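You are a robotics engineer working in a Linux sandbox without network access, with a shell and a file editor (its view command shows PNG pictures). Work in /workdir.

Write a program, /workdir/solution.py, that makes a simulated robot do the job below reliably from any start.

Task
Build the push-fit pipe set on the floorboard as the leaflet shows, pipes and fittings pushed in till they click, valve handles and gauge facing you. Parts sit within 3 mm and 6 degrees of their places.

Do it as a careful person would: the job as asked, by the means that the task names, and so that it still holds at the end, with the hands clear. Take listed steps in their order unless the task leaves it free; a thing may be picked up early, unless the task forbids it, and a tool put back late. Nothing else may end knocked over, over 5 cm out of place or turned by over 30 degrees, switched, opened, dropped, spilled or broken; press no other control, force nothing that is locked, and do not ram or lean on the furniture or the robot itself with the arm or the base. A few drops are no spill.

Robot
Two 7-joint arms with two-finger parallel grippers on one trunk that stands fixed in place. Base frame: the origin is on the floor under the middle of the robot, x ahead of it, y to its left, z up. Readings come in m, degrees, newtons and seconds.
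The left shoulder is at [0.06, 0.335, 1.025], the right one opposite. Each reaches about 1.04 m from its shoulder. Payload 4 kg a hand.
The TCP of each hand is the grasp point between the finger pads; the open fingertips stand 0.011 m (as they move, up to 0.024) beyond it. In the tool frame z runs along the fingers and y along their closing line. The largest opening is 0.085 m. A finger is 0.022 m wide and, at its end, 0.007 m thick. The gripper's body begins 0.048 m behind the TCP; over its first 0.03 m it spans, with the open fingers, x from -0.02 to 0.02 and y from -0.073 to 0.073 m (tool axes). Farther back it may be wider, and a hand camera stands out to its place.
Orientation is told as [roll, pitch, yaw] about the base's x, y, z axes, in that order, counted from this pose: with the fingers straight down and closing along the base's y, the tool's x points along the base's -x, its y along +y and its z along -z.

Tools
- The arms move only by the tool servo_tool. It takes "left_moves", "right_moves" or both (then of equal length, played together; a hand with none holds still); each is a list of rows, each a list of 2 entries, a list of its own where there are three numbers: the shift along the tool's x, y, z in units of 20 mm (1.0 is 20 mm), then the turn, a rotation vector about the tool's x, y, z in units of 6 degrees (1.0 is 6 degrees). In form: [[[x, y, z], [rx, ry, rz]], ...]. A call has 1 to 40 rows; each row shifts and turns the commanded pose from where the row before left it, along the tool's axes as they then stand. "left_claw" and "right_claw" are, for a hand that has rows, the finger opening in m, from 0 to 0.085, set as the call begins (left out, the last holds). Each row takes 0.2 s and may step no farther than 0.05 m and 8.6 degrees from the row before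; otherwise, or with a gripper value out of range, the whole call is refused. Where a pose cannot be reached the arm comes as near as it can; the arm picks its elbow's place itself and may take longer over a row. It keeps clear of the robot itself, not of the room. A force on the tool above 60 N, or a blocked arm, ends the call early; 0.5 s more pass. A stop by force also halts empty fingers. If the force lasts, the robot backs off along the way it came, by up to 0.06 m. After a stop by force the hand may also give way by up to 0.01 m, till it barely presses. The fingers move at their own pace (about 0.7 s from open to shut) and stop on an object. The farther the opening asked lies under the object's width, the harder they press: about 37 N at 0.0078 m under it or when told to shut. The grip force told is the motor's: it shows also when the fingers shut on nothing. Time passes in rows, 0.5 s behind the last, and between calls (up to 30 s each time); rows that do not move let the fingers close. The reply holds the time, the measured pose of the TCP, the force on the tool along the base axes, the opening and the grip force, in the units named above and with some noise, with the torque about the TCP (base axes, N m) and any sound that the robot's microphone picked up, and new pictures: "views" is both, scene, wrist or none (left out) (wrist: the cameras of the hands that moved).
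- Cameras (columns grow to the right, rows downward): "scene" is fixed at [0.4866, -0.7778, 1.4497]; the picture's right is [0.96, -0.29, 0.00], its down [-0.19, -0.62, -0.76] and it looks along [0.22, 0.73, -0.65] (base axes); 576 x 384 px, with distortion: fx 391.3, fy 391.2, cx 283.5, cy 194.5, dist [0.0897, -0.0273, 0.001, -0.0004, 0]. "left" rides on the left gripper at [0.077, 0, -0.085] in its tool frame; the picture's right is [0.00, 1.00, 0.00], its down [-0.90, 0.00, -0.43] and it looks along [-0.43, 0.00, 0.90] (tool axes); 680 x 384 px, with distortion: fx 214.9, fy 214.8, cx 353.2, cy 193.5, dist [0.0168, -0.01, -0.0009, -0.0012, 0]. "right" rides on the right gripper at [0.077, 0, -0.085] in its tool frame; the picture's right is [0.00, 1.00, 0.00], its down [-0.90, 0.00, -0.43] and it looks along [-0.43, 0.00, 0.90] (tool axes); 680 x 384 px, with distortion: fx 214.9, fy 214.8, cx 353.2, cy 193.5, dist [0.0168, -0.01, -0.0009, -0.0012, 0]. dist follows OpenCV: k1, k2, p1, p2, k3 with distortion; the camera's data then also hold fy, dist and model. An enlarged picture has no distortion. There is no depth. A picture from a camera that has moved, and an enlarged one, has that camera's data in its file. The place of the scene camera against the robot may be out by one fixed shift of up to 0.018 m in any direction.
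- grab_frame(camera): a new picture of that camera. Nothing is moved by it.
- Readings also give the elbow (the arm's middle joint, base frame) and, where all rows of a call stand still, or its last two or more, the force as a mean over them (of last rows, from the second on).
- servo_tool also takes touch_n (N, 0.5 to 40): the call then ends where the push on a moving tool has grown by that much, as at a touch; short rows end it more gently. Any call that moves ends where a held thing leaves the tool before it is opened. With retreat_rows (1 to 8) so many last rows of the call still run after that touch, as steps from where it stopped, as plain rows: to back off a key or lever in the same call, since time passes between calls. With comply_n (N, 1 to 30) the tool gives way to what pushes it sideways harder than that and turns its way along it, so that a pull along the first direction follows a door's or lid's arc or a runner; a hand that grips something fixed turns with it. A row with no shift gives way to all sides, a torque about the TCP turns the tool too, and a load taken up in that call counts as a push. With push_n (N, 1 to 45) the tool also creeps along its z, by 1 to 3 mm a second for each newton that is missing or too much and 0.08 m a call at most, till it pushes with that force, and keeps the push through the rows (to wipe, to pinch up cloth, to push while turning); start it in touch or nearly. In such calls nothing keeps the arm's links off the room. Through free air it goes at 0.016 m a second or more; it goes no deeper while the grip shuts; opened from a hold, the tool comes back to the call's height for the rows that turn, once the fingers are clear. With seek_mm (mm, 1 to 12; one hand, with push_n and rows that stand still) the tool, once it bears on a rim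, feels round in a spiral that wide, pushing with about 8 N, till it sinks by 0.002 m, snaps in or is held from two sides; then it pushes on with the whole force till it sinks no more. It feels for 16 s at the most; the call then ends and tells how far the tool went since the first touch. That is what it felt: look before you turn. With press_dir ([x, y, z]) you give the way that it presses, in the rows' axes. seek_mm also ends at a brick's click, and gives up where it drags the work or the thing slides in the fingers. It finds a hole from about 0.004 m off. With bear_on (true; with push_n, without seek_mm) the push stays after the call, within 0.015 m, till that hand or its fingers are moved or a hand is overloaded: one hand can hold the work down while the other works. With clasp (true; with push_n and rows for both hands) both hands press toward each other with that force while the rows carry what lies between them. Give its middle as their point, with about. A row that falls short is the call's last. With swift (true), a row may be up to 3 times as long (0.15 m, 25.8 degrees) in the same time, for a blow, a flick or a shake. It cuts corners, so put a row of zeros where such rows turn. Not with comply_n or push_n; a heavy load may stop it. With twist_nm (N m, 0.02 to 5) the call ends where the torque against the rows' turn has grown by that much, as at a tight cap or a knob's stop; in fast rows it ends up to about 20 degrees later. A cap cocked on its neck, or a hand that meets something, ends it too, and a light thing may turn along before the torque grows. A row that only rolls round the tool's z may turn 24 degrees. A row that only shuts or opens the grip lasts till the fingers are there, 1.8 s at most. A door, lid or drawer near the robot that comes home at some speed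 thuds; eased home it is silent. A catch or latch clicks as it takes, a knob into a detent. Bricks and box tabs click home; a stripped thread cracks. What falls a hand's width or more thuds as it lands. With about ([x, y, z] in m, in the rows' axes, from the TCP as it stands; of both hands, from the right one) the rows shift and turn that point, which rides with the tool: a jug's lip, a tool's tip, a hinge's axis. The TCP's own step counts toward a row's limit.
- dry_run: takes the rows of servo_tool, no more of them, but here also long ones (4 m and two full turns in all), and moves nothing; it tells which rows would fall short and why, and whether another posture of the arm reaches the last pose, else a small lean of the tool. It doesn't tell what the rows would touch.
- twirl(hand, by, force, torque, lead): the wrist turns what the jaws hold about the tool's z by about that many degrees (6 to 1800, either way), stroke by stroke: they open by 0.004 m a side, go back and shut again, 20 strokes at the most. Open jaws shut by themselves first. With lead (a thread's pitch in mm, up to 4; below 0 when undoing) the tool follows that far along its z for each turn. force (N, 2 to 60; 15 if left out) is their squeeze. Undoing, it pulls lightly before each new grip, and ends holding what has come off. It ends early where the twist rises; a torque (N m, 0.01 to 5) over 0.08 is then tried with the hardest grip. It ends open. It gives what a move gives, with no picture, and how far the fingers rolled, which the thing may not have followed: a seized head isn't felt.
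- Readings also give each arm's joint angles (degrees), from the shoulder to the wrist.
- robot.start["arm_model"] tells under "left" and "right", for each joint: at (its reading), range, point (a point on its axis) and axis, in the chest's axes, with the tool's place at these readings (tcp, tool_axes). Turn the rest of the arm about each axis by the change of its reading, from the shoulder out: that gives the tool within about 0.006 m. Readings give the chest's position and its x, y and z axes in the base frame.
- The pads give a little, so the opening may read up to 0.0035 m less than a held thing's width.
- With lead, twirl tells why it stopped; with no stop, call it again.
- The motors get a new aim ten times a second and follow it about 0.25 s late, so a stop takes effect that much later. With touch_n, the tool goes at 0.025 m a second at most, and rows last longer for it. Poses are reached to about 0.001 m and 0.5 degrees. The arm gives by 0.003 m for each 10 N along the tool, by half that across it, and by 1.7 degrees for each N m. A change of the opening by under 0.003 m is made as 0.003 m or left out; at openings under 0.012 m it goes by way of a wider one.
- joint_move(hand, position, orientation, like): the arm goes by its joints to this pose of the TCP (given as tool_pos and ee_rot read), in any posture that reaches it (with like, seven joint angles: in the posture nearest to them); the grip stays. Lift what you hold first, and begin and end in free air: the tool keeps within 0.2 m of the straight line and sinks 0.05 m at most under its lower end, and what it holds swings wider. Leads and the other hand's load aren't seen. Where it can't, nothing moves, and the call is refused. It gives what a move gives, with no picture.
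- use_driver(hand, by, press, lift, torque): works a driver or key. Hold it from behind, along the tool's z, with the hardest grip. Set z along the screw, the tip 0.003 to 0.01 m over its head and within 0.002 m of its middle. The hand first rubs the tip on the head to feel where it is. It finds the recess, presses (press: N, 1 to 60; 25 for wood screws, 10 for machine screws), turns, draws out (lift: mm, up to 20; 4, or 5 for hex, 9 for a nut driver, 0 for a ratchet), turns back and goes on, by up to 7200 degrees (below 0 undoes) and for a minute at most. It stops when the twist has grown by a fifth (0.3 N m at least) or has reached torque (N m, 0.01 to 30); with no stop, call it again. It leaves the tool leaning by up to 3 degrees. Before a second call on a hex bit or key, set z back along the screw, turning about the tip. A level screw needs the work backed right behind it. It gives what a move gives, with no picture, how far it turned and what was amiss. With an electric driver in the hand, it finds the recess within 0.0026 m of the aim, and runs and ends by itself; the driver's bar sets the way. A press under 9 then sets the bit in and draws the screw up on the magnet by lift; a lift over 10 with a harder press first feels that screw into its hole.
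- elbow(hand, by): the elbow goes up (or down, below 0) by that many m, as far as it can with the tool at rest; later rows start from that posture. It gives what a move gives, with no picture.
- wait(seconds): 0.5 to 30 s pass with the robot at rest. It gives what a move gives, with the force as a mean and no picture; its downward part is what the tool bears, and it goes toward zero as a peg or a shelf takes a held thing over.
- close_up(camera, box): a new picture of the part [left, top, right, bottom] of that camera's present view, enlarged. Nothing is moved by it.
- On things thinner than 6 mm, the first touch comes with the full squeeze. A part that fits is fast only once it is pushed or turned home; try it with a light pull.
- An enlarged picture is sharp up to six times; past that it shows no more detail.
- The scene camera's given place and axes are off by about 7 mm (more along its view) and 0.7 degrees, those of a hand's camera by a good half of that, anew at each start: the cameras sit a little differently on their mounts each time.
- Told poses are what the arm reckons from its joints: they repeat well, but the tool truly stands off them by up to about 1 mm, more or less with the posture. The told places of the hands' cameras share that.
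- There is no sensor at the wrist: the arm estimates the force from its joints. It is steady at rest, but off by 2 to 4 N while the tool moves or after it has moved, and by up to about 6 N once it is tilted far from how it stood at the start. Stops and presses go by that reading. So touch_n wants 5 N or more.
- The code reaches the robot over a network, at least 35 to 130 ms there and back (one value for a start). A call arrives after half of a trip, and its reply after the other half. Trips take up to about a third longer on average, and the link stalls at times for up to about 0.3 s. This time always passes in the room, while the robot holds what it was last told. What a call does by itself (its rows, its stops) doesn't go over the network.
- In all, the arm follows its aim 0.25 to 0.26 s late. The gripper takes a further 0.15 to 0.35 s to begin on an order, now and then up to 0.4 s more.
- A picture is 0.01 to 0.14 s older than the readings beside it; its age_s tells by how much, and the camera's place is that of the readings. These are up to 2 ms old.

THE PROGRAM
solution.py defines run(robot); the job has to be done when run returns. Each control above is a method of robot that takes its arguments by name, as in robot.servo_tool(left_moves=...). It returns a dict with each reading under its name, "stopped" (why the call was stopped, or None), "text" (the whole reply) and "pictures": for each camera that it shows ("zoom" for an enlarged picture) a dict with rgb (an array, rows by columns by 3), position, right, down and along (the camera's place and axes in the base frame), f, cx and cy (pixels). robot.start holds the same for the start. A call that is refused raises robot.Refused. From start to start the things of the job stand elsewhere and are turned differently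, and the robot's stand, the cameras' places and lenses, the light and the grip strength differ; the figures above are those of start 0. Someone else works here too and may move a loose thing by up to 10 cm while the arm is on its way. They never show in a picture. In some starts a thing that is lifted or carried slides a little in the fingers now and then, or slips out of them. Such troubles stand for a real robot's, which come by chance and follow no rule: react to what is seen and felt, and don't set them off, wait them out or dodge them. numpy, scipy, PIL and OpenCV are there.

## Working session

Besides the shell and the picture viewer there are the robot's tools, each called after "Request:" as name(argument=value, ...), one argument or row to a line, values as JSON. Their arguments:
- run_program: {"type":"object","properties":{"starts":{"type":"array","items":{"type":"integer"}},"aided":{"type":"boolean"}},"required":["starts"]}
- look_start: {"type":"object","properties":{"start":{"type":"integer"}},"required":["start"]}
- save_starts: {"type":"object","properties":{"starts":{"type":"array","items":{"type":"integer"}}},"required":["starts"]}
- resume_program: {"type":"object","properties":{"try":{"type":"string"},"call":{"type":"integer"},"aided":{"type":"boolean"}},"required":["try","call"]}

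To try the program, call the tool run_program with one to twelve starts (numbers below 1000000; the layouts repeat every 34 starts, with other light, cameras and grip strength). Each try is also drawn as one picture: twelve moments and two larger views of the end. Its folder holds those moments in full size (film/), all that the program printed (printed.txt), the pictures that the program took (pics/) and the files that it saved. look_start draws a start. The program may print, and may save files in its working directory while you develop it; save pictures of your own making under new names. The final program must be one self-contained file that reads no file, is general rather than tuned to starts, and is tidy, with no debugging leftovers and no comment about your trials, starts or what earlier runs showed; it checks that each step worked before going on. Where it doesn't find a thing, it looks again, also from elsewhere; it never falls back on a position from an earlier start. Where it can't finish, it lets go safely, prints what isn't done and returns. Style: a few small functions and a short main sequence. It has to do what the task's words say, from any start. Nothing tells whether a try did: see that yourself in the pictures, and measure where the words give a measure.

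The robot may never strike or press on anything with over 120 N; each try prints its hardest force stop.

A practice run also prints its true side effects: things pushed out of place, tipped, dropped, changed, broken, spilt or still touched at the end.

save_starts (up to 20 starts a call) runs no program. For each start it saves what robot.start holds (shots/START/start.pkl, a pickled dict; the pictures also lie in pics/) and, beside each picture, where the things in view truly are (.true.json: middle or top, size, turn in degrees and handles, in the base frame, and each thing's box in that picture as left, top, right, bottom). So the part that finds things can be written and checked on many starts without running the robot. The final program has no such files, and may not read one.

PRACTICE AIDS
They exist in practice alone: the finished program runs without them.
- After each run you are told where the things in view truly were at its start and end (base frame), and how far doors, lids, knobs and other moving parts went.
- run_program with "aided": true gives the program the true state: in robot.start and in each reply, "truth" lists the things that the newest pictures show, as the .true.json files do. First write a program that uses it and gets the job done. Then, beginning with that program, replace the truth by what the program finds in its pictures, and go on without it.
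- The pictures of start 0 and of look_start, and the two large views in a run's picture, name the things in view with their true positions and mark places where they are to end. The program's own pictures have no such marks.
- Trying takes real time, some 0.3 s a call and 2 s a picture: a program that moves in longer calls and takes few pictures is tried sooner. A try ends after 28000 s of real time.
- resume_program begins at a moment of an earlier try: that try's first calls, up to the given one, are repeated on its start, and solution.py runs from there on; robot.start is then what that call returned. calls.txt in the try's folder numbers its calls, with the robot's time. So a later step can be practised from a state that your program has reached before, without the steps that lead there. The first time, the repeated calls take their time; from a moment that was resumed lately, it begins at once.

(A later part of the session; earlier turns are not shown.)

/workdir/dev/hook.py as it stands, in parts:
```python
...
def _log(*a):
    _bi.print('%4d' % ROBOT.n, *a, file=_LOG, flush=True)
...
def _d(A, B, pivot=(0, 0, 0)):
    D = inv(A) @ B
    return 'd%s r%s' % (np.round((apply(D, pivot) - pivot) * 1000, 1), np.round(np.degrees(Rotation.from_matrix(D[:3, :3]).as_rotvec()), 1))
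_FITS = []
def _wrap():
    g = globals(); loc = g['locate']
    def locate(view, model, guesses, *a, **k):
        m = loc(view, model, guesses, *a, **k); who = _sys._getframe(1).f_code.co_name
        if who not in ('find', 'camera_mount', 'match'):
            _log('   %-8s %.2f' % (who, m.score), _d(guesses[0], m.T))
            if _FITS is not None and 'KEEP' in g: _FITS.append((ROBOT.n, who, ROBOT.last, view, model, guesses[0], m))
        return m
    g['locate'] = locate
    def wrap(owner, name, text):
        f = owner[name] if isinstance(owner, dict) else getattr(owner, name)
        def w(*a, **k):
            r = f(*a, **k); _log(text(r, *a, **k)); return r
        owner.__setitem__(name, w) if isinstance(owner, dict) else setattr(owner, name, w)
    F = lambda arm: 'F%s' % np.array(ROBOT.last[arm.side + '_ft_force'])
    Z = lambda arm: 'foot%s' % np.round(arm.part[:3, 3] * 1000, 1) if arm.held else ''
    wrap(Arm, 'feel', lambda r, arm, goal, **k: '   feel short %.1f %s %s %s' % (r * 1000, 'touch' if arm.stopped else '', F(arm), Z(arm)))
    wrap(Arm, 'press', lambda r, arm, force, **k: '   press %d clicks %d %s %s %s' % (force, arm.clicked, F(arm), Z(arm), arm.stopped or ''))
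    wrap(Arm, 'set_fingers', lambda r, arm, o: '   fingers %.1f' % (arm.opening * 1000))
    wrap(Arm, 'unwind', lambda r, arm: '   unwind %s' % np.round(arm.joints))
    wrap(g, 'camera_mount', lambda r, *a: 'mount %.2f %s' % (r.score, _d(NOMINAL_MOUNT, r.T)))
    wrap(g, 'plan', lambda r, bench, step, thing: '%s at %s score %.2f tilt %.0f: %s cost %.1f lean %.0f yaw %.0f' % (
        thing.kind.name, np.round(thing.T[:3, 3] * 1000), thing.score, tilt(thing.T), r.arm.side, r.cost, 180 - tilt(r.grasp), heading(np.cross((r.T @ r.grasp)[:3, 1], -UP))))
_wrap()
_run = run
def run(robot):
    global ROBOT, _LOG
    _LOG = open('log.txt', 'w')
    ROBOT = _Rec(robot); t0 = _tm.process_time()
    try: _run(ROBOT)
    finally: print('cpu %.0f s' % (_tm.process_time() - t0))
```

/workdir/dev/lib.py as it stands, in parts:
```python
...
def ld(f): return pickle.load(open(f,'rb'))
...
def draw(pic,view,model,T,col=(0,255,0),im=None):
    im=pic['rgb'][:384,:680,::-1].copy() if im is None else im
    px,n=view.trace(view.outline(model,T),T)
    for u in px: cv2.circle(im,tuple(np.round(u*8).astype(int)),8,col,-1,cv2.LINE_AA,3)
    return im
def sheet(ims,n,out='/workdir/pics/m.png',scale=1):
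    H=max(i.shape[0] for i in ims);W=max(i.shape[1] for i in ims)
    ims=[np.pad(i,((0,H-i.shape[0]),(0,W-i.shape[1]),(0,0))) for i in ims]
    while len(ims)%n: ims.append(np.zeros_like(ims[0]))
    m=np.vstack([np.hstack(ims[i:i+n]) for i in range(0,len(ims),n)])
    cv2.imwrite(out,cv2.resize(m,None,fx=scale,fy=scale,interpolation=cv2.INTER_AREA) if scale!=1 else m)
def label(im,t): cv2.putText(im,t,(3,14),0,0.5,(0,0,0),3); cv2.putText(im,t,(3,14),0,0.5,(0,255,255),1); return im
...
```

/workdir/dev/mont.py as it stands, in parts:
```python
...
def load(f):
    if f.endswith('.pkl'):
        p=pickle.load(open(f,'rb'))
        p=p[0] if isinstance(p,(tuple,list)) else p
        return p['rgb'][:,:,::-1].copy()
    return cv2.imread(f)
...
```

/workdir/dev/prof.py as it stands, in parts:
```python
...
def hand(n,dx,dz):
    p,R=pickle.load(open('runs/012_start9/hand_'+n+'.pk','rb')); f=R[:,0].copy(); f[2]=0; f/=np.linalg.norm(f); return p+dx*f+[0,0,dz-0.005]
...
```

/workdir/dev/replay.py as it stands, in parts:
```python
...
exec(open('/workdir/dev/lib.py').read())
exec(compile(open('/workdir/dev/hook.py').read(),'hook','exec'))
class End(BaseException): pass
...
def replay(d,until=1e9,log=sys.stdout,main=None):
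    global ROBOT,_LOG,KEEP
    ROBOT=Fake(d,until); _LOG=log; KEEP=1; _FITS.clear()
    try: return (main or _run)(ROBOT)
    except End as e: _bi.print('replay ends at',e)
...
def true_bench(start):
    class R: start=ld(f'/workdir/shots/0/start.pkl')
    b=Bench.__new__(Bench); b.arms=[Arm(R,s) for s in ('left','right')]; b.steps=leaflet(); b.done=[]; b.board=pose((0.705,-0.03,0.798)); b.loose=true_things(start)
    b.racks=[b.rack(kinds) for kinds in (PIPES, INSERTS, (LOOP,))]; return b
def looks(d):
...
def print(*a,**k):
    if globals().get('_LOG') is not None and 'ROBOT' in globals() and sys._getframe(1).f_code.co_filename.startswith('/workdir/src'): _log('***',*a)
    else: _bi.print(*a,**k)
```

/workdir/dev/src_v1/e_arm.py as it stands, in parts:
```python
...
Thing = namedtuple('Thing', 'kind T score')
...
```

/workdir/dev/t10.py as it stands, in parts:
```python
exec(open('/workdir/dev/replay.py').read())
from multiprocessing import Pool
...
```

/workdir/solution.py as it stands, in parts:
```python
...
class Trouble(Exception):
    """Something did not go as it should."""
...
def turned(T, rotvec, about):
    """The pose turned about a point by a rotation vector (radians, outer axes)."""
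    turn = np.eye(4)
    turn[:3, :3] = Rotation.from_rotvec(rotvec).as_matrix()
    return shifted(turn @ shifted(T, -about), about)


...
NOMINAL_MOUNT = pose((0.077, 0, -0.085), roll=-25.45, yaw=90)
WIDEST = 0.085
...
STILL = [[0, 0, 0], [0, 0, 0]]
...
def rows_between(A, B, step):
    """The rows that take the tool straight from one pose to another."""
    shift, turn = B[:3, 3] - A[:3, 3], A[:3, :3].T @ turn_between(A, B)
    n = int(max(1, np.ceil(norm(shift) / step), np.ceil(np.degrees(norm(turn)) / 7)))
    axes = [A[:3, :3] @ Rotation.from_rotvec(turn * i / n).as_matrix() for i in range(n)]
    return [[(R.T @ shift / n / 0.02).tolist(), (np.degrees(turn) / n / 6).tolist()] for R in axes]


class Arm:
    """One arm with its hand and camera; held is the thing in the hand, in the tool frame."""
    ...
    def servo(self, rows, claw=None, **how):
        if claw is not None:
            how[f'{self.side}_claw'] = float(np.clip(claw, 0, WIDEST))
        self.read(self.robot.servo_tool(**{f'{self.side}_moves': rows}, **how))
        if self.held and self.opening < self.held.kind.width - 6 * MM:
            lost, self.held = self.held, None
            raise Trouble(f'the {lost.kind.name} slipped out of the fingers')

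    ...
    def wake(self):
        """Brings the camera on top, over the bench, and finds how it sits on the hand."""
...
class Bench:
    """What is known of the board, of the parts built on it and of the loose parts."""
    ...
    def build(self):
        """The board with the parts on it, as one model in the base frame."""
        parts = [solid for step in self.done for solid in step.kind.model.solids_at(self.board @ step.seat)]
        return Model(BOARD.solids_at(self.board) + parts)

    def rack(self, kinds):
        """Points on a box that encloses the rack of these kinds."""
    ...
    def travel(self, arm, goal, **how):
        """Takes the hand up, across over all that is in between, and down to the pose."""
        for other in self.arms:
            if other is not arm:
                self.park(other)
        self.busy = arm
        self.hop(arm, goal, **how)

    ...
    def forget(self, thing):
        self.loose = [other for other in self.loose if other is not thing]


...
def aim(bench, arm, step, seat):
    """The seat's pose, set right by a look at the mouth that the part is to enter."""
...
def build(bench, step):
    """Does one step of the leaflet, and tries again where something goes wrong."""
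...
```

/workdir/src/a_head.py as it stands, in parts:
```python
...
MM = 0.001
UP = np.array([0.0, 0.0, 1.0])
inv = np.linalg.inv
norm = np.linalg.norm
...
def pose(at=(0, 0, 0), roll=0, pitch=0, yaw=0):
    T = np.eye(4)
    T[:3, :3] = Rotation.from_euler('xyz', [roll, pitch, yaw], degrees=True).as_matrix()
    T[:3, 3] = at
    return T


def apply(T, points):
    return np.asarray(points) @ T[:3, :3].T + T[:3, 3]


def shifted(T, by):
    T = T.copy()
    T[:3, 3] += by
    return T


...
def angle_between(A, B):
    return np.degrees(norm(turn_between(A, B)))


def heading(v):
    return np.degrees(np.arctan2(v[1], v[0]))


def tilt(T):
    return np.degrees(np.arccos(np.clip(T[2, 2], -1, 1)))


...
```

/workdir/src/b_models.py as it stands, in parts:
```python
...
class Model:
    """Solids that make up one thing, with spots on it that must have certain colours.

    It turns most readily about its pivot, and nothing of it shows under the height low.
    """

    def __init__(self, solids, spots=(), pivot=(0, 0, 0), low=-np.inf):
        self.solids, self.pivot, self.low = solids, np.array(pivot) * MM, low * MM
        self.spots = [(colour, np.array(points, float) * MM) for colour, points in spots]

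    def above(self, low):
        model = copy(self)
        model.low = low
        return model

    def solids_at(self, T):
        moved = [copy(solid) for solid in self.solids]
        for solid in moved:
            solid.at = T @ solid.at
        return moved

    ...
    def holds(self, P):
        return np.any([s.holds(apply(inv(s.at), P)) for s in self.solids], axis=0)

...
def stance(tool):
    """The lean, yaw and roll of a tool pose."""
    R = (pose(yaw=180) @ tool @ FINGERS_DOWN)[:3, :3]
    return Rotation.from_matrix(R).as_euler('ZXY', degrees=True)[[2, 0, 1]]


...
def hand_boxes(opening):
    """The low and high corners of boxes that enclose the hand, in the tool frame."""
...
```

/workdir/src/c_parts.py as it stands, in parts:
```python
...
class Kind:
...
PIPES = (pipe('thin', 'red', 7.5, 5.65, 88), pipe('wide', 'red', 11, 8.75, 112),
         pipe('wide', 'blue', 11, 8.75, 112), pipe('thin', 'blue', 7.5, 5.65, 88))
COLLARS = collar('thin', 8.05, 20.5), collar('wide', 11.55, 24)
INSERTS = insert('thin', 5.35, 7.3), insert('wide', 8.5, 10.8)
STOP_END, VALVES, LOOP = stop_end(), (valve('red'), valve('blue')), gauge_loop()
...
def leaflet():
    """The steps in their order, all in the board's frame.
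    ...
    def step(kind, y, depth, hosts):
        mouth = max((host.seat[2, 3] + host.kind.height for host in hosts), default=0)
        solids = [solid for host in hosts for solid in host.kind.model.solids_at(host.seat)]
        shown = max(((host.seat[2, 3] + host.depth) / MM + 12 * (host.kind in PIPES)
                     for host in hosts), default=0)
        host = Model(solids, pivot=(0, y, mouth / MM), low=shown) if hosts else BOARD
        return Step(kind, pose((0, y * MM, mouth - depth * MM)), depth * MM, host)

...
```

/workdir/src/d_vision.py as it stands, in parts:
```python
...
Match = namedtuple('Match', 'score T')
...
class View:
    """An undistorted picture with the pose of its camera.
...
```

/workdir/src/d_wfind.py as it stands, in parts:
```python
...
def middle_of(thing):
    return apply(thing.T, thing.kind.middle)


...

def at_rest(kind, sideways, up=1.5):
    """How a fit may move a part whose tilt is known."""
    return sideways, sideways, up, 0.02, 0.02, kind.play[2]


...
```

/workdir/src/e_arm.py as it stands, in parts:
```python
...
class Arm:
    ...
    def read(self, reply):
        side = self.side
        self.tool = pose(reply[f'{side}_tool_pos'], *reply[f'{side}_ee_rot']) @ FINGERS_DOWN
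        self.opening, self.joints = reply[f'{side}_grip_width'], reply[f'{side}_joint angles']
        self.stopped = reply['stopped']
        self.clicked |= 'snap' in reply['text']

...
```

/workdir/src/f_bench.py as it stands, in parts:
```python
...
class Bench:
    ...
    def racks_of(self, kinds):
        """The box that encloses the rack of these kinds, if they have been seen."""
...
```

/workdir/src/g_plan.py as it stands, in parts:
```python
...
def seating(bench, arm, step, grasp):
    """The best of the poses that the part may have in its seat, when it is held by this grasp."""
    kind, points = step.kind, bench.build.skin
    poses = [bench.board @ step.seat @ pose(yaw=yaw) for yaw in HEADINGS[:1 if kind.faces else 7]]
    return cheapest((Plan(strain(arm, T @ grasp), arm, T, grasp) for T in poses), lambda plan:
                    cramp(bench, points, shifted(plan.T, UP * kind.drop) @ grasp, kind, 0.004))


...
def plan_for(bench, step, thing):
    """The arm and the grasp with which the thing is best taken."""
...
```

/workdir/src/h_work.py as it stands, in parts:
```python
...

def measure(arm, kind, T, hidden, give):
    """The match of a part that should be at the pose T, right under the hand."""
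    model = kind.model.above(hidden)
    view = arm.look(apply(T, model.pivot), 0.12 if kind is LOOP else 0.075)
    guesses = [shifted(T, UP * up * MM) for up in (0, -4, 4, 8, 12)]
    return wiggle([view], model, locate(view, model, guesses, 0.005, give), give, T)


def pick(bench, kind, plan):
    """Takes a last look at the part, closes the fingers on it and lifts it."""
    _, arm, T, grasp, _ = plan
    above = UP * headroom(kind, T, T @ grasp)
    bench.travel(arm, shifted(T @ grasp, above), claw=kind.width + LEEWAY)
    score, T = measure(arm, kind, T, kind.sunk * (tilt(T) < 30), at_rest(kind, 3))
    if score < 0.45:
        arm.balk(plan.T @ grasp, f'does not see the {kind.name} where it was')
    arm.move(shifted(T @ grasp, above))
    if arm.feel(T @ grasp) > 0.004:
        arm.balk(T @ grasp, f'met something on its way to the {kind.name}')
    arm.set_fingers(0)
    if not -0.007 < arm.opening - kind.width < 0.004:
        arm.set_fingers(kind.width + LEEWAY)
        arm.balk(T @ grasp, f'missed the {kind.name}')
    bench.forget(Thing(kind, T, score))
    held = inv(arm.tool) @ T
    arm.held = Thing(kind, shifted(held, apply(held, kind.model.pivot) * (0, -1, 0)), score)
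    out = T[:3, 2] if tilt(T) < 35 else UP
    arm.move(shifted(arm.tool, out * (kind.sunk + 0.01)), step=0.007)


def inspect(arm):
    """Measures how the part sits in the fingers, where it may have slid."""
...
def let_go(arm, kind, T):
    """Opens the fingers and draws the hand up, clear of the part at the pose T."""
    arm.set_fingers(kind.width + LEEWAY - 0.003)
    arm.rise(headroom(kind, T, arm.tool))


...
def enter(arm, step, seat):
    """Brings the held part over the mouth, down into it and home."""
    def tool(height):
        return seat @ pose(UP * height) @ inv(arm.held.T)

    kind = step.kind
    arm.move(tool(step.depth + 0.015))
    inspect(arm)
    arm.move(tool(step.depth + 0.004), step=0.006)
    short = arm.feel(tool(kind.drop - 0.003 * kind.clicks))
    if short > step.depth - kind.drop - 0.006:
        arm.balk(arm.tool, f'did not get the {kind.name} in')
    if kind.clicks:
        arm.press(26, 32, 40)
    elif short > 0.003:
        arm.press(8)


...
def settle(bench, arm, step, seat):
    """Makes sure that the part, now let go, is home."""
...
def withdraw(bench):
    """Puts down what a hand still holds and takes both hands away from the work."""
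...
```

```bash
cd /workdir && cat > dev/t12.py <<'EOF'
"""offline: inspect / measure on recorded looks"""
exec(open('/workdir/dev/lib.py').read())
from multiprocessing import Pool
F=ld('/workdir/dev/fits021.pk'); K={k.name:k for k in (*PIPES,*COLLARS,*INSERTS,STOP_END,*VALVES,LOOP)}
class FA:
    def __init__(s,f):
        pic,cam,s.tool,op,wood=f['look']; s.pic={**pic,'rgb':cv2.imdecode(pic['rgb'],1)}
        s.view=View(s.pic,cam,[(s.tool,hand_boxes(op))],wood); s.held=Thing(K[f['name']],inv(s.tool)@f['T0'],1)
    part=property(lambda s:s.tool@s.held.T)
    def look(s,*a): return s.view
    def balk(s,*a): pass
def one(f):
    cv2.setNumThreads(1); a=FA(f); k=K[f['name']]; t0=time.process_time()
    if f['who']=='inspect': inspect(a); m=Match(a.held.score,a.part)
    elif f['who']=='fetch':
        T0=f['T0']; T0=pose(apply(T0,k.model.pivot)-k.model.pivot,yaw=heading(T0[:3,0])); m=measure(a,k,T0,k.sunk,at_rest(k,3))
    else: m=measure(a,k,f['T0'],{**dict.fromkeys(PIPES,.034),**dict.fromkeys(INSERTS,.026),LOOP:.0215}.get(k,0),at_rest(k,3,5))
    return m,time.process_time()-t0
def err(f,T):
    k=K[f['name']]; t=f['truth']
    if not t: return np.full(5,np.nan)
    c=apply(T,k.middle+([-0.007,0,0] if k in VALVES else 0))
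    return np.r_[(c-t['centre'])*1000,tilt(T)-t['tilt'],((heading(T[:3,0])-t['yaw']-90+180)%360-180) if k.faces else 0]
if __name__=='__main__':
    sel=[f for f in F if f['who'] in sys.argv[1].split(',') and (len(sys.argv)<3 or any(a in f['name'] for a in sys.argv[2].split(',')))]
    with Pool(2) as p: R=p.map(one,sel)
    G={}
    for f,(m,t) in zip(sel,R): G.setdefault((f['who'],f['name'].split()[-1]),[]).append((f,m,t))
    bad=[]
    for key,L in G.items():
        E=np.array([err(f,m.T) for f,m,t in L]); S=np.array([m.score for f,m,t in L])
        print(key,len(L),'score min %.2f med %.2f'%(S.min(),np.median(S)),'med',np.round(np.nanmedian(E,0),1),'sd',np.round(np.nanstd(E,0),1),'t %.1f'%np.mean([t for f,m,t in L]))
        for (f,m,t),e in zip(L,E):
            d=np.abs(e-np.nanmedian(E,0)); D=inv(f['T0'])@m.T; mv=norm(apply(D,K[f['name']].model.pivot)-K[f['name']].model.pivot)
            if m.score<0.55 or (d>[1.5,1.5,2,2,2.5]).any() or (f['who']=='inspect' and (mv>0.002 or angle_between(f['T0'],m.T)>3)):
                print('   ',f['d'],f['n'],f['name'],'%.2f (was %.2f)'%(m.score,f['score']),'err',np.round(e,1),'moved %.1f %.1f'%(mv*1000,angle_between(f['T0'],m.T)))
                a=FA(f); bad.append(label(draw(a.pic,a.view,K[f['name']].model,m.T)[:,120:560].copy(),'%s %d %s %.2f'%(f['d'],f['n'],f['who'],m.score)))
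    if bad: sheet(bad[:16],4,scale=0.9)
EOF
time python dev/t12.py inspect 2>&1 | grep -v Warn
```

```text
  print(key,len(L),'score min %.2f med %.2f'%(S.min(),np.median(S)),'med',np.round(np.nanmedian(E,0),1),'sd',np.round(np.nanstd(E,0),1),'t %.1f'%np.mean([t for f,m,t in L]))
  var = nanvar(a, axis=axis, dtype=dtype, out=out, ddof=ddof,
  d=np.abs(e-np.nanmedian(E,0)); D=inv(f['T0'])@m.T; mv=norm(apply(D,K[f['name']].model.pivot)-K[f['name']].model.pivot)
('inspect', 'pipe') 40 score min 0.50 med 0.78 med [-0.1  0.1  0.1  0.2  0. ] sd [0.7 0.6 0.8 0.4 0. ] t 0.3
    021_start1 90 wide blue pipe 0.93 (was 0.93) err [ 0.4  1.9 -0.5 -0.8  0. ] moved 0.7 0.3
    021_start3 90 wide blue pipe 0.78 (was 0.80) err [-1.5  0.5 -2.1  0.1  0. ] moved 1.1 0.2
    021_start8 68 wide red pipe 0.50 (was 0.54) err [ 1.5  0.9 -1.  -1.   0. ] moved 2.4 0.8
    021_start8 90 wide blue pipe 0.93 (was 0.93) err [ 1.4  1.1  1.6 -0.4  0. ] moved 0.8 0.4
    021_start8 112 thin blue pipe 0.91 (was 0.94) err [ 1.7  1.   1.4 -0.7  0. ] moved 0.8 0.2
('inspect', 'collar') 40 score min 0.48 med 0.85 med [-0.3  0.2  0.1  0.1  0. ] sd [ 0.5  0.5  1.  28.1  0. ] t 0.3
    021_start2 170 wide collar 0.89 (was 0.89) err [-0.6  0.2 -0.7 -0.8  0. ] moved 2.3 0.2
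    021_start2 216 thin collar 0.48 (was 0.47) err [   0.    -0.4    3.1 -179.8    0. ] moved 0.1 0.1
    021_start8 157 wide collar 0.82 (was 0.82) err [-0.3  1.3  2.8  0.2  0. ] moved 0.2 0.1
    021_start8 201 thin collar 0.84 (was 0.85) err [ 0.4  0.5  2.7 -0.6  0. ] moved 0.4 0.0
('inspect', 'insert') 40 score min 0.54 med 0.75 med [-0.5  0.1 -0.6 -0.1  0. ] sd [0.6 0.6 0.8 0.6 0. ] t 0.2
    021_start1 223 thin insert 0.54 (was 0.58) err [-0.9  0.7 -0.5 -0.2  0. ] moved 0.4 0.7
    021_start3 284 thin insert 0.76 (was 0.75) err [-0.8  0.4 -2.6  0.9  0. ] moved 0.4 0.8
    021_start8 244 wide insert 0.81 (was 0.81) err [ 0.   0.7  1.6 -0.6  0. ] moved 0.4 0.2
    021_start8 264 wide insert 0.86 (was 0.86) err [0.6 0.5 1.6 0.8 0. ] moved 0.3 0.7
    021_start8 284 thin insert 0.68 (was 0.68) err [ 1.2  0.3  0.  -0.1  0. ] moved 0.1 1.0
    021_start9 223 thin insert 0.55 (was 0.52) err [-0.6 -0.7 -0.8 -0.8  0. ] moved 0.2 1.2
('inspect', 'end') 21 score min 0.74 med 0.81 med [-0.4  0.1 -0.4  0.2  0. ] sd [0.4 0.4 0.9 0.4 0. ] t 0.3
    021_start8 307 stop end 0.77 (was 0.79) err [ 0.2  0.9  2.3 -0.2  0. ] moved 0.9 0.8
    021_start8 329 stop end 0.74 (was 0.76) err [1.  0.5 2.3 0.4 0. ] moved 0.4 0.4
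('inspect', 'valve') 24 score min 0.71 med 0.73 med [-0.2  0.3  0.4  0.2  0.4] sd [0.4 0.4 1.  0.4 0.9] t 0.8
    021_start2 392 blue valve 0.74 (was 0.70) err [ 0.2  0.1 -0.1 -0.7  0.1] moved 0.7 5.1
    021_start2 400 blue valve 0.74 (was 0.79) err [-0.2  0.1  0.4 -0.3  0.3] moved 1.2 5.9
    021_start8 352 red valve 0.71 (was 0.76) err [0.4 1.2 3.1 0.4 0.7] moved 0.5 0.7
    021_start8 376 blue valve 0.72 (was 0.66) err [ 0.6  0.4  2.8 -0.4  1. ] moved 1.1 1.6
    021_start8 384 blue valve 0.72 (was 0.64) err [ 0.6 -0.   2.5 -0.1  0.6] moved 1.0 2.2
    021_start8 392 blue valve 0.72 (was 0.64) err [ 0.1  0.8  2.7 -0.1 -0.9] moved 1.0 2.2
    021_start8 400 blue valve 0.72 (was 0.64) err [0.4 0.3 3.  0.  0.6] moved 1.0 2.1
('inspect', 'loop') 12 score min 0.80 med 0.84 med [nan nan nan nan nan] sd [nan nan nan nan nan] t 0.7
    021_start2 423 gauge loop 0.87 (was 0.83) err [nan nan nan nan nan] moved 2.8 0.9
real	0m35.182s
user	1m5.511s
sys	0m1.774s
```

```bash
cd /workdir && time python dev/t12.py fetch,verify 2>/dev/null
```

```text
('fetch', 'pipe') 40 score min 0.82 med 0.86 med [-0.4 -0.1 -0.4  0.   0. ] sd [0.4 0.6 0.6 0.  0. ] t 0.1
    021_start8 82 wide blue pipe 0.84 (was 0.84) err [ 0.1  1.7 -0.3  0.   0. ] moved 0.8 0.7
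    021_start8 104 thin blue pipe 0.93 (was 0.91) err [ 0.   1.9 -0.4  0.   0. ] moved 0.6 0.8
('verify', 'pipe') 40 score min 0.66 med 0.87 med [-0.3 -0.  -0.4  0.   0. ] sd [0.5 0.5 0.7 0.  0. ] t 0.1
('fetch', 'collar') 41 score min 0.51 med 0.85 med [-0.1 -0.1  0.6  0.   0. ] sd [ 0.6  0.7  0.8 27.8  0. ] t 0.1
    021_start2 208 thin collar 0.51 (was 0.50) err [  -0.6   -0.3    3.4 -180.     0. ] moved 2.7 0.2
    021_start3 127 thin collar 0.80 (was 0.81) err [-1.8 -0.5 -0.4  0.   0. ] moved 0.5 0.1
    021_start8 127 thin collar 0.83 (was 0.82) err [0.5 2.3 0.8 0.  0. ] moved 0.9 0.0
    021_start8 149 wide collar 0.91 (was 0.91) err [0.8 1.7 2.6 0.  0. ] moved 2.3 0.1
    021_start8 171 wide collar 0.85 (was 0.85) err [-0.3  2.5  0.1  0.   0. ] moved 1.4 0.0
    021_start8 193 thin collar 0.85 (was 0.85) err [ 1.4 -0.1  2.9  0.   0. ] moved 2.4 0.2
('verify', 'collar') 40 score min 0.28 med 0.51 med [-0.3  0.2  0.6  0.   0. ] sd [0.6 0.5 0.9 0.  0. ] t 0.1
    021_start0 164 wide collar 0.48 (was 0.50) err [-0.8  0.7  0.4  0.   0. ] moved 0.8 0.0
    021_start0 186 wide collar 0.47 (was 0.47) err [-0.4  0.4  0.5  0.   0. ] moved 0.8 0.0
    021_start1 164 wide collar 0.45 (was 0.44) err [0.7 0.5 1.7 0.  0. ] moved 2.1 0.0
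    021_start1 186 wide collar 0.43 (was 0.42) err [-0.5  1.5 -0.3  0.   0. ] moved 0.8 0.0
    021_start2 177 wide collar 0.51 (was 0.51) err [-0.3  0.2  0.1  0.   0. ] moved 0.4 0.0
    021_start2 200 wide collar 0.45 (was 0.45) err [ 0.  -0.2  0.2  0.   0. ] moved 0.9 0.0
    021_start2 225 thin collar 0.47 (was 0.46) err [nan nan nan nan nan] moved 3.5 0.0
    021_start3 164 wide collar 0.48 (was 0.47) err [ 0.2 -0.   0.2  0.   0. ] moved 0.5 0.0
    021_start3 186 wide collar 0.46 (was 0.46) err [-1.3  0.6 -1.3  0.   0. ] moved 1.2 0.0
    021_start5 164 wide collar 0.48 (was 0.48) err [0.1 0.5 1.4 0.  0. ] moved 1.8 0.0
    021_start5 186 wide collar 0.28 (was 0.42) err [ 2.1 -0.1  0.4  0.   0. ] moved 2.2 0.0
    021_start6 165 wide collar 0.50 (was 0.50) err [0.6 0.2 0.5 0.  0. ] moved 0.9 0.0
    021_start6 187 wide collar 0.44 (was 0.44) err [ 0.2 -0.2  1.   0.   0. ] moved 0.7 0.0
    021_start8 164 wide collar 0.51 (was 0.51) err [-0.3  1.3  3.1  0.   0. ] moved 1.9 0.0
    021_start8 186 wide collar 0.44 (was 0.43) err [0.3 0.3 2.5 0.  0. ] moved 1.2 0.0
    021_start8 208 thin collar 0.61 (was 0.61) err [0.5 0.1 2.8 0.  0. ] moved 1.9 0.0
    021_start9 164 wide collar 0.43 (was 0.44) err [ 0.1 -0.5  0.7  0.   0. ] moved 0.9 0.0
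    021_start9 186 wide collar 0.46 (was 0.46) err [-0.5 -0.1 -0.4  0.   0. ] moved 0.5 0.0
    021_start10 164 wide collar 0.47 (was 0.48) err [0.1 0.4 1.2 0.  0. ] moved 1.1 0.0
    021_start10 186 wide collar 0.45 (was 0.45) err [-0.4 -0.   0.8  0.   0. ] moved 0.9 0.0
    021_start16 164 wide collar 0.47 (was 0.47) err [-0.   0.5  0.7  0.   0. ] moved 0.8 0.0
    021_start16 186 wide collar 0.48 (was 0.47) err [-0.5 -0.2  0.5  0.   0. ] moved 0.8 0.0
('fetch', 'insert') 41 score min 0.20 med 0.94 med [-0.2 -0.1  0.   0.   0. ] sd [42.6 40.8 12.7  0.   0. ] t 0.1
    021_start5 279 thin insert 0.20 (was 0.13) err [ 262.7 -251.5  -78.1    0.     0. ] moved 6.9 0.1
    021_start8 276 thin insert 0.98 (was 0.98) err [1.3 0.7 1.6 0.  0. ] moved 1.0 0.1
('verify', 'insert') 40 score min 0.91 med 0.97 med [-0.3  0.   0.2  0.   0. ] sd [0.5 0.4 0.8 0.  0. ] t 0.1
    021_start8 291 thin insert 0.99 (was 0.99) err [1.3 0.8 1.3 0.  0. ] moved 0.6 0.0
('fetch', 'end') 21 score min 0.65 med 0.75 med [-0.3 -0.1  0.   0.   0. ] sd [0.5 0.5 0.8 0.  0. ] t 0.1
    021_start8 299 stop end 0.81 (was 0.82) err [ 1.2 -0.5  3.1  0.   0. ] moved 2.0 0.3
('verify', 'end') 20 score min 0.66 med 0.77 med [-0.3 -0.1 -0.   0.   0. ] sd [0.3 0.3 1.2 0.  0. ] t 0.1
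    021_start3 314 stop end 0.67 (was 0.66) err [0.1 0.2 3.2 0.  0. ] moved 3.4 0.0
    021_start8 316 stop end 0.70 (was 0.72) err [0.3 1.1 3.3 0.  0. ] moved 2.4 0.0
    021_start8 338 stop end 0.79 (was 0.79) err [0.4 0.4 2.2 0.  0. ] moved 1.3 0.0
('fetch', 'valve') 20 score min 0.72 med 0.78 med [-0.1  0.   0.1  0.   0. ] sd [0.5 0.4 0.8 0.  0.5] t 0.4
    021_start8 344 red valve 0.77 (was 0.89) err [0.8 0.1 2.4 0.  0.4] moved 1.5 0.6
    021_start8 368 blue valve 0.76 (was 0.78) err [ 1.   0.1  2.8  0.  -0.2] moved 1.8 0.6
('verify', 'valve') 20 score min 0.76 med 0.81 med [-0.3 -0.1  0.   0.   0.1] sd [0.3 0.3 0.9 0.  0.3] t 0.4
    021_start8 361 red valve 0.76 (was 0.87) err [0.4 0.7 3.  0.  0.4] moved 1.8 0.1
    021_start8 409 blue valve 0.76 (was 0.87) err [ 0.7  0.6  2.8  0.  -0.2] moved 1.5 0.5
('fetch', 'loop') 10 score min 0.69 med 0.87 med [nan nan nan nan nan] sd [nan nan nan nan nan] t 0.2
('verify', 'loop') 9 score min 0.72 med 0.84 med [nan nan nan nan nan] sd [nan nan nan nan nan] t 0.2
real	0m29.402s
user	0m55.416s
sys	0m0.472s
```

```bash
cd /workdir && grep -H mount runs/021_*/log.txt; grep "aim" runs/021_start8/log.txt | head -20; python - <<'EOF'
import pickle
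for s in (0,8,3,1):
    d=pickle.load(open(f'/workdir/shots/{s}/start.pkl','rb'))
    print(s,[(c,round(p['f'],1),p['rgb'].shape) for c,p in d['pictures'].items()])
EOF
```

```text
runs/021_start0/log.txt:   5 mount 0.99 d[-3.  -2.2 -7.9] r[-0.2 -0.5  0. ]
runs/021_start0/log.txt:  10 mount 0.99 d[ 1.5 -0.1 -3.8] r[ 0.1  0.2 -0.1]
runs/021_start1/log.txt:   5 mount 0.99 d[ 1.3 -2.  -1.4] r[-0.3  0.1 -0. ]
runs/021_start1/log.txt:  10 mount 0.99 d[-3.4  3.7  4.3] r[-0.3  0.1 -0.3]
runs/021_start10/log.txt:   5 mount 0.99 d[-2.8  0.4 -6.5] r[ 0.4  0.2 -0.1]
runs/021_start10/log.txt:  10 mount 0.99 d[-0.8  1.8  0.7] r[-0.  -0.1  0.2]
runs/021_start16/log.txt:   5 mount 0.99 d[-1.2  3.  -5.8] r[-0.   0.  -0.4]
runs/021_start16/log.txt:  10 mount 0.99 d[ 4.5  0.8 -2.8] r[-0.4 -0.2  0.1]
runs/021_start2/log.txt:   5 mount 0.99 d[-0.6 -0.1  1.4] r[0.3 0.4 0.3]
runs/021_start2/log.txt:  10 mount 0.98 d[-1.2  1.2 -8.2] r[-0.2 -0.2 -0.1]
runs/021_start3/log.txt:   5 mount 0.96 d[ 4.4 -4.1 -9.4] r[-0.2 -0.2  0.3]
runs/021_start3/log.txt:  10 mount 0.99 d[-2.6  5.1 -2.3] r[-0.1 -0.  -0. ]
runs/021_start5/log.txt:   5 mount 0.99 d[-1.1 -0.6  6.1] r[-0.1  0.3  0.1]
runs/021_start5/log.txt:  10 mount 0.99 d[-0.2 -5.5  2.2] r[-0.   0.1 -0. ]
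runs/021_start6/log.txt:   5 mount 0.98 d[ 3.7  2.9 -1.5] r[0.1 0.3 0.1]
runs/021_start6/log.txt:  10 mount 0.99 d[-0.1  0.3 -1.4] r[ 0.  -0.2 -0. ]
runs/021_start8/log.txt:   5 mount 1.00 d[-2.1  3.1  5.1] r[-0.3 -0.   0.4]
runs/021_start8/log.txt:  10 mount 0.99 d[-0.4 -5.   1.8] r[-0.1  0.  -0.2]
runs/021_start9/log.txt:   5 mount 0.99 d[-0.1 -2.9 -6.7] r[ 0.2  0.  -0.1]
runs/021_start9/log.txt:  10 mount 0.99 d[ 3.2 -1.7  5.5] r[-0.3  0.2 -0.4]
  47    aim      0.93 d[ 0.1 -0.3 -0.1] r[ 0.   0.  -0.1]
  69    aim      0.85 d[-0.2 -0.2 -0.3] r[ 0.   0.  -0.2]
  91    aim      0.80 d[ 0.  -0.3  0.1] r[ 0.  -0.  -0.2]
 113    aim      0.84 d[-0.2 -0.3 -0.1] r[ 0.  -0.  -0.1]
 136    aim      0.92 d[-0.3 -0.4 -0. ] r[ 0.  0. -0.]
 158    aim      0.82 d[-0.4 -0.7  0.2] r[ 0. -0.  0.]
 180    aim      0.77 d[-0.  -1.7  0.3] r[ 0. -0. -0.]
 202    aim      0.84 d[-0.8 -1.5  0.1] r[-0. -0. -0.]
 224    aim      0.92 d[ 0.3 -1.3  0. ] r[-0.  0.  0.]
 245    aim      0.87 d[-0.3 -1.3  0.2] r[ 0. -0.  0.]
 265    aim      0.83 d[-0.2 -1.5  0.2] r[ 0. -0. -0.]
 285    aim      0.90 d[-0.2 -1.1  0. ] r[ 0. -0. -0.]
 308    aim      0.75 d[ 0.7 -1.1  0.1] r[ 0. -0.  0.]
 330    aim      0.96 d[-0.5 -0.8  0.2] r[-0. -0. -0.]
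 353    aim      0.93 d[-0.1 -0.6  0.3] r[ 0. -0. -0.]
 377    aim      0.93 d[-0.5 -0.9  0.3] r[-0. -0. -0.]
 385    aim      0.88 d[ 0.2 -1.   0.3] r[-0. -0. -0.]
 393    aim      0.90 d[-0.1 -1.2  0.3] r[-0. -0. -0.]
 401    aim      0.92 d[-0.3 -0.9  0.3] r[-0. -0. -0.]
 424    aim      0.78 d[-0.4 -1.1  1.1] r[ 0.  -0.  -0.1]
0 [('scene', 391.3, (384, 576, 3)), ('right', 214.9, (384, 680, 3)), ('left', 214.9, (384, 680, 3))]
8 [('scene', 411.1, (384, 576, 3)), ('right', 214.9, (384, 680, 3)), ('left', 214.9, (384, 680, 3))]
3 [('scene', 363.0, (384, 576, 3)), ('right', 214.9, (384, 680, 3)), ('left', 214.9, (384, 680, 3))]
1 [('scene', 471.4, (384, 576, 3)), ('right', 214.9, (384, 680, 3)), ('left', 214.9, (384, 680, 3))]
```

```bash
cd /workdir && grep -h " at \[" runs/021_start8/log.txt | head -6; grep -h "press 1 " runs/021_start8/log.txt | head -4
python - <<'EOF'
p='/workdir/src/b_models.py'; s=open(p).read()
old=s[s.index("    It turns most readily"):s.index("    def solids_at")]
new='''    It turns most readily about its pivot. Nothing of it shows under the height low, or behind
    the solids that are its covers.
    """

    def __init__(self, solids, spots=(), pivot=(0, 0, 0), low=-np.inf):
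        self.solids, self.pivot, self.low, self.covers = solids, np.array(pivot) * MM, low, []
        self.spots = [(colour, np.array(points, float) * MM) for colour, points in spots]

    def masked(self, low=-np.inf, covers=()):
        model = copy(self)
        model.low, model.covers = low, list(covers)
        return model

'''
s=s.replace(old,new).replace("for s in self.solids], axis=0)","for s in self.solids + self.covers], axis=0)")
open(p,'w').write(s)
p='/workdir/src/c_parts.py'; s=open(p).read()
s=s.replace('''        shown = max(((host.seat[2, 3] + host.depth) / MM + 12 * (host.kind in PIPES)
                     for host in hosts), default=0)''','''        shown = max((host.seat[2, 3] + host.depth + 0.012 * (host.kind in PIPES)
                     for host in hosts), default=0)''')
open(p,'w').write(s)
import re
for p in ('d_wfind','f_bench'):
    p=f'/workdir/src/{p}.py'; s=open(p).read(); s=s.replace('.above(','.masked('); open(p,'w').write(s)
p='/workdir/src/h_work.py'; s=open(p).read()
s=s.replace('''def measure(arm, kind, T, hidden, give):
    """The match of a part that should be at the pose T, right under the hand."""
    model = kind.model.above(hidden)
    view = arm.look(apply(T, model.pivot), 0.12 if kind is LOOP else 0.075)
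    guesses = [shifted(T, UP * up * MM) for up in (0, -4, 4, 8, 12)]
''','''def measure(arm, kind, model, T):
    """The match of a part that should be at the pose T, right under the hand."""
    view = arm.look(apply(T, model.pivot), 0.12 if kind is LOOP else 0.075)
    guesses, give = [shifted(T, UP * up * MM) for up in (0, -4, 4, 8, 12)], at_rest(kind, 3)
''')
s=s.replace("measure(arm, kind, T, kind.sunk * (tilt(T) < 30), at_rest(kind, 3))","measure(arm, kind, kind.model.masked(kind.sunk * (tilt(T) < 30)), T)")
s=s.replace('''    kind = step.kind
    for _ in range(3):
        score, T = measure(arm, kind, seat, step.depth * (kind.sunk > 0), at_rest(kind, 3, 5))
        if arm.clicked or (score > 0.45 and not kind.clicks and T[2, 3] < seat[2, 3] + 0.003):
''','''    kind = step.kind
    model = kind.model.masked(covers=step.host.solids_at(inv(step.seat)))
    for slack in (0.003, 0.004, 0.005):
        score, T = measure(arm, kind, model, seat)
        if arm.clicked or (score > 0.45 and not kind.clicks and T[2, 3] < seat[2, 3] + slack):
''')
open(p,'w').write(s)
p='/workdir/src/d_wfind.py'; s=open(p).read()
s=s.replace("def at_rest(kind, sideways, up=1.5):","def at_rest(kind, sideways):").replace("return sideways, sideways, up, 0.02","return sideways, sideways, 1.5, 0.02"); open(p,'w').write(s)
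p='/workdir/dev/t12.py'; s=open(p).read()
s=s.replace("m=measure(a,k,T0,k.sunk,at_rest(k,3))","m=measure(a,k,k.model.masked(k.sunk),T0)")
s=s.replace("else: m=measure(a,k,f['T0'],{**dict.fromkeys(PIPES,.034),**dict.fromkeys(INSERTS,.026),LOOP:.0215}.get(k,0),at_rest(k,3,5))",
"""else:
        st=min((s for s in leaflet() if s.kind is k),key=lambda s:abs(s.seat[1,3]-0.03-f['T0'][1,3])); T0=pose(f['T0'][:3,3])
        m=measure(a,k,k.model.masked(covers=st.host.solids_at(inv(st.seat))),T0)""")
open(p,'w').write(s)
EOF
time python dev/t12.py verify 2>/dev/null
```

```text
  35 thin red pipe at [776. 226. 746.] score 0.64 tilt 1: left cost 0.6 lean 25 yaw -0
  58 wide red pipe at [830. 318. 747.] score 0.86 tilt 2: left cost 0.1 lean 25 yaw -0
  80 wide blue pipe at [837. 227. 746.] score 0.86 tilt 1: left cost 1.0 lean 35 yaw 0
 102 thin blue pipe at [776. 317. 746.] score 0.71 tilt 1: left cost 0.8 lean 35 yaw 0
 124 thin collar at [571. 253. 740.] score 0.78 tilt 0: left cost 0.9 lean 25 yaw -0
 146 wide collar at [ 612. -173.  740.] score 0.65 tilt 0: right cost 1.6 lean 45 yaw -0
  52    press 1 clicks 1 F[ 2.  -2.6  2.2] foot[705.9  89.1 764.8] 
  74    press 1 clicks 1 F[ 2.5 -3.4  2.7] foot[706.8  14.2 762.8] 
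  96    press 1 clicks 1 F[ 2.  -2.5  1.8] foot[706.8 -72.2 765.2] 
 118    press 1 clicks 1 F[ 2.  -4.2  3.8] foot[ 707.  -146.6  765.5] 
('verify', 'pipe') 40 score min 0.66 med 0.84 med [-0.3 -0.  -0.5  0.   0. ] sd [0.5 0.5 0.6 0.  0. ] t 0.1
('verify', 'collar') 40 score min 0.53 med 0.73 med [-0.3  0.2  0.6  0.   0. ] sd [0.5 0.5 0.8 0.  0. ] t 0.1
    021_start2 225 thin collar 0.53 (was 0.46) err [nan nan nan nan nan] moved 3.4 0.1
    021_start8 164 wide collar 0.63 (was 0.51) err [-0.3  1.3  3.1  0.   0. ] moved 1.8 0.2
    021_start8 208 thin collar 0.74 (was 0.61) err [0.5 0.1 2.8 0.  0. ] moved 1.8 15.2
('verify', 'insert') 40 score min 0.90 med 0.97 med [-0.3  0.   0.1  0.   0. ] sd [0.5 0.4 0.7 0.  0. ] t 0.1
    021_start8 291 thin insert 0.99 (was 0.99) err [1.3 0.8 1.2 0.  0. ] moved 0.4 0.2
('verify', 'end') 20 score min 0.60 med 0.77 med [-0.4 -0.1 -0.   0.   0. ] sd [0.3 0.3 0.9 0.  0. ] t 0.1
    021_start8 316 stop end 0.69 (was 0.72) err [0.2 1.1 3.  0.  0. ] moved 2.1 0.2
    021_start8 338 stop end 0.79 (was 0.79) err [0.4 0.4 2.1 0.  0. ] moved 1.2 0.2
('verify', 'valve') 20 score min 0.76 med 0.81 med [-0.3 -0.1  0.   0.   0.1] sd [0.3 0.3 0.9 0.  0.4] t 0.5
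    021_start8 361 red valve 0.76 (was 0.87) err [0.4 0.6 3.  0.  0.6] moved 1.7 0.4
    021_start8 409 blue valve 0.76 (was 0.87) err [0.7 0.5 2.7 0.  0. ] moved 1.4 0.2
('verify', 'loop') 9 score min 0.70 med 0.84 med [nan nan nan nan nan] sd [nan nan nan nan nan] t 0.3
real	0m17.610s
user	0m31.683s
sys	0m0.768s
```

```bash
cd /workdir && cp dev/hook.py dev/hook_v1.py && python - <<'EOF'
p='/workdir/dev/hook.py'; s=open(p).read()
old=s[s.index("_FITS = []"):s.index("_wrap()\n_run")]
new='''_FITS = []
def _st(T): return 'l%.0f y%.0f r%.0f' % tuple(stance(T))
def _tr(kind, p):
    names = {'thin collar': 'thin pipe collar', 'wide collar': 'wide pipe collar', 'thin insert': 'thin pipe insert', 'wide insert': 'wide pipe insert', 'stop end': 'push-fit stop end',
             'red valve': 'red service valve', 'blue valve': 'blue service valve', 'gauge loop': 'copper test loop'}
    c = [t for t in ROBOT.last.get('truth') or [] if t['name'] == names.get(kind.name, kind.name)]
    if not c: return ''
    t = min(c, key=lambda t: norm(np.array(t['centre']) - p))
    return 'TRUE off %s tilt %.0f yaw %.0f' % (np.round((p - t['centre']) * 1000), t.get('tilt', 0), t['yaw'])
def _wrap():
    g = globals()
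    def wrap(owner, name, text):
        f = owner[name] if isinstance(owner, dict) else getattr(owner, name)
        def w(*a, **k):
            t0 = _tm.process_time(); r = f(*a, **k); t = text(r, *a, **k); dt = _tm.process_time() - t0
            if t: _log(t + (' (%.0fs)' % dt if dt > 3 else ''))
            return r
        owner.__setitem__(name, w) if isinstance(owner, dict) else setattr(owner, name, w)
    def keep(who, view, model, T0, m):
        if 'KEEP' in g: _FITS.append((ROBOT.n, who, ROBOT.last, view, model, T0, m))
        return '   %-8s %.2f %s' % (who, m.score, _d(T0, m.T, model.pivot))
    def who(): return _sys._getframe(3).f_code.co_name
    def who2():
        f = _sys._getframe(3)
        while f.f_code.co_name in ('measure', 'w'): f = f.f_back
        return f.f_code.co_name
    wrap(g, 'locate', lambda r, view, model, guesses, *a: keep('aim', view, model, guesses[0], r) if who() == 'aim' else '')
    wrap(g, 'wiggle', lambda r, views, model, m, give, near: keep(who2(), views[0], model, near, r))
    wrap(g, 'examine', lambda r, views, kind, p: keep('examine', views[1], kind.model, r.T, Match(r.score, r.T))[:16] + ' %s seed %s at %s tilt %.0f %s' % (
        kind.name, np.round(p * 1000), np.round(middle_of(r) * 1000), tilt(r.T), _tr(kind, middle_of(r))))
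    F = lambda arm: 'F%s' % np.array(ROBOT.last[arm.side + '_ft_force'])
    Z = lambda arm: 'foot%s' % np.round(arm.part[:3, 3] * 1000, 1) if arm.held else ''
    wrap(Arm, 'feel', lambda r, arm, goal, **k: '   feel short %.1f %s %s %s' % (r * 1000, 'touch' if arm.stopped else '', F(arm), Z(arm)))
    wrap(Arm, 'press', lambda r, arm, *f, **k: '   press clicks %d %s %s %s' % (arm.clicked, F(arm), Z(arm), arm.stopped or ''))
    wrap(Arm, 'set_fingers', lambda r, arm, o: '   fingers %.1f' % (arm.opening * 1000))
    wrap(Arm, 'unwind', lambda r, arm: '   unwind %s' % np.round(arm.joints))
    wrap(g, 'camera_mount', lambda r, *a: 'mount %.2f %s' % (r.score, _d(NOMINAL_MOUNT, r.T)))
    wrap(g, 'plan_for', lambda r, bench, step, thing: '%s at %s score %.2f tilt %.0f: %s %s cost %.1f %s' % (
        thing.kind.name, np.round(middle_of(thing) * 1000), thing.score, tilt(thing.T), r.arm.side, 'direct' if r.direct else 'RESCUE', r.cost, _st(r.T @ r.grasp)))
    wrap(g, 'resting_place', lambda r, bench, arm: '   set down at %s tilt %.0f %s' % (np.round(r[:3, 3] * 1000), tilt(r), _st(r @ inv(arm.held.T))))
'''
s=s.replace(old,new)
open(p,'w').write(s)
EOF
cat > dev/drop2.py <<'EOF'


# forced drops: each first pick from step FIRST on is dropped with chance P
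import random as _random
_P, _FIRST = 0.55, (0, 0, 4, 8, 12)
def _run(robot):
    rnd = _random.Random(int(abs(robot.start['left_tool_pos'][0] * 1e4 + robot.start['right_tool_pos'][1] * 1e5)))
    first = rnd.choice(_FIRST); state = {'left': None}
    move = Arm.move
    def mv(arm, goal, step=0.035, **how):
        if arm.held and state['left'] is not None:
            rows = rows_between(arm.tool, goal, step); t = len(rows) * 0.2 + 0.9
            if t > state['left']:
                n = int(np.clip(state['left'] / 0.2, 1, len(rows))); state['left'] = None
                arm.servo(rows[:n]); kind = arm.held.kind
                arm.held = None; arm.parted = arm.tool[:3, 3]
                arm.servo([STILL] * 2, claw=min(WIDEST, kind.width + 0.02))
                _log('DROP', kind.name, np.round(arm.tool[:3, 3], 3))
                raise Trouble(f'forced drop of the {kind.name}')
            state['left'] -= t
        move(arm, goal, step, **how)
    Arm.move = mv
    arms, steps = [Arm(robot, side) for side in ('left', 'right')], leaflet()
    for arm in arms:
        arm.wake()
    bench = Bench(arms, steps)
    for i, step in enumerate(steps):
        state['left'] = rnd.uniform(1.0, 4.5) if i >= first and rnd.random() < _P else None
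        try:
            build(bench, step)
        except Trouble as t:
            print('FAILED', t); withdraw(bench)
            if step.kind in PIPES or step.kind in VALVES: break
            bench.built.append(Thing(step.kind, bench.board @ step.seat, 1))
    withdraw(bench)
EOF
cat > dev/yaw1.py <<'EOF'


_place = place
def place(bench, arm, step):
    if step.kind is not VALVES[0]:
        return _place(bench, arm, step)
    off = step._replace(seat=step.seat @ pose(yaw=12))
    seat = seating(bench, arm, off, inv(arm.held.T)).T
    bench.travel(arm, seat @ pose((-0.045, 0, step.depth + 0.02)) @ inv(arm.held.T))
    inspect(arm)
    seat, arm.clicked = aim(bench, arm, step, seat), False
    enter(arm, step, seat)
    print('before', _tr(step.kind, seat[:3, 3]))
    held = arm.held
    for k in range(3):
        arm.move(turned(arm.tool, UP * np.radians(-4), seat[:3, 3]), views='wrist')
        print('turned', _tr(step.kind, seat[:3, 3]), ROBOT.last[arm.side + '_wrist_torque'], ROBOT.last[arm.side + '_ft_force'])
    let_go(arm, step.kind, seat)
    settle(bench, arm, step, seat @ pose(yaw=-12))
    print('after', _tr(step.kind, seat[:3, 3]))
    bench.built.append(Thing(step.kind, bench.board @ step.seat, 1))
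    arm.parted = None
EOF
cat src/*.py dev/hook.py dev/yaw1.py > solution.py && python -c "exec(open('/workdir/solution.py').read())"
python - <<'EOF'
p='/workdir/dev/replay.py'; s=open(p).read()
s=s.replace("b.done=[];","b.built=[]; b.upset=set();").replace("b.racks=[b.rack(kinds) for kinds in (PIPES, INSERTS, (LOOP,))]","b.racks=[r for kinds in (PIPES, INSERTS, (LOOP,)) for r in b.racks_of(kinds)]")
open(p,'w').write(s)
EOF
cat > dev/t6.py <<'EOF'
exec(open('/workdir/dev/replay.py').read())
class ROBOT: n=0
_LOG=open('/dev/null','w')
for st in range(int(sys.argv[1]),int(sys.argv[2])):
    b=true_bench(st); out=[]; t0=time.process_time()
    for i,s in enumerate(b.steps):
        near=apply(b.board,s.seat[:3,3]); c=[t for t in b.loose if t.kind is s.kind]
        if c:
            t=min(c,key=lambda t:norm(t.T[:3,3]-near))
            p=plan_for(b,s,t); q=seating(b,p.arm,s,p.grasp)
            if st==0 or p.cost>4: out.append('%s %s%s %.1f(%.1f) %s/%s'%(s.kind.name,p.arm.side[0],'' if p.direct else ' RESCUE',p.cost,q.cost,_st(p.T@p.grasp),_st(q.T@p.grasp)))
            b.forget(t)
        b.built.append(Thing(s.kind,b.board@s.seat,1))
    _bi.print(st,'%.0fs'%(time.process_time()-t0),' | '.join(out))
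EOF
python dev/t6.py 0 10 > /tmp/a.txt & python dev/t6.py 10 20 > /tmp/b.txt; wait; cat /tmp/a.txt /tmp/b.txt
```

```text
0 2s thin red pipe l 0.6(0.0) l25 y-0 r0/l25 y-0 r0 | wide red pipe l 0.1(0.0) l25 y-0 r0/l25 y-0 r0 | wide blue pipe l 0.7(0.1) l25 y-0 r0/l25 y-0 r0 | thin blue pipe l 0.5(0.0) l35 y-0 r0/l35 y-0 r0 | thin collar l 0.6(0.5) l25 y-0 r0/l25 y-15 r0 | wide collar r 1.5(0.0) l45 y-0 r0/l45 y-0 r0 | wide collar l 1.4(0.8) l35 y-0 r0/l35 y-0 r0 | thin collar r 0.8(0.5) l25 y-0 r0/l25 y15 r0 | thin insert l 0.7(0.0) l25 y-0 r0/l25 y-0 r0 | wide insert l 0.7(0.0) l25 y-0 r0/l25 y-0 r0 | wide insert l 0.7(0.0) l35 y-0 r0/l35 y-0 r0 | thin insert l 1.1(0.0) l45 y-0 r0/l45 y-0 r0 | stop end r 2.2(0.5) l25 y-45 r0/l25 y15 r0 | stop end r 0.7(0.0) l25 y-0 r0/l25 y-0 r0 | red valve r 0.8(0.0) l25 y-18 r0/l25 y-0 r0 | blue valve r 5.9(1.7) l25 y-63 r0/l25 y-30 r0 | gauge loop r 0.4(0.0) l35 y-0 r0/l35 y-0 r0
1 2s 
2 2s 
3 2s 
4 2s 
5 2s 
6 2s wide collar r 4.1(0.8) l35 y75 r0/l35 y-0 r0
7 2s 
8 2s 
9 2s 
10 2s 
11 2s 
12 2s 
13 2s 
14 2s 
15 2s 
16 2s blue valve r 4.6(0.0) l25 y-29 r0/l25 y-0 r0
17 2s 
18 2s 
19 2s 
```

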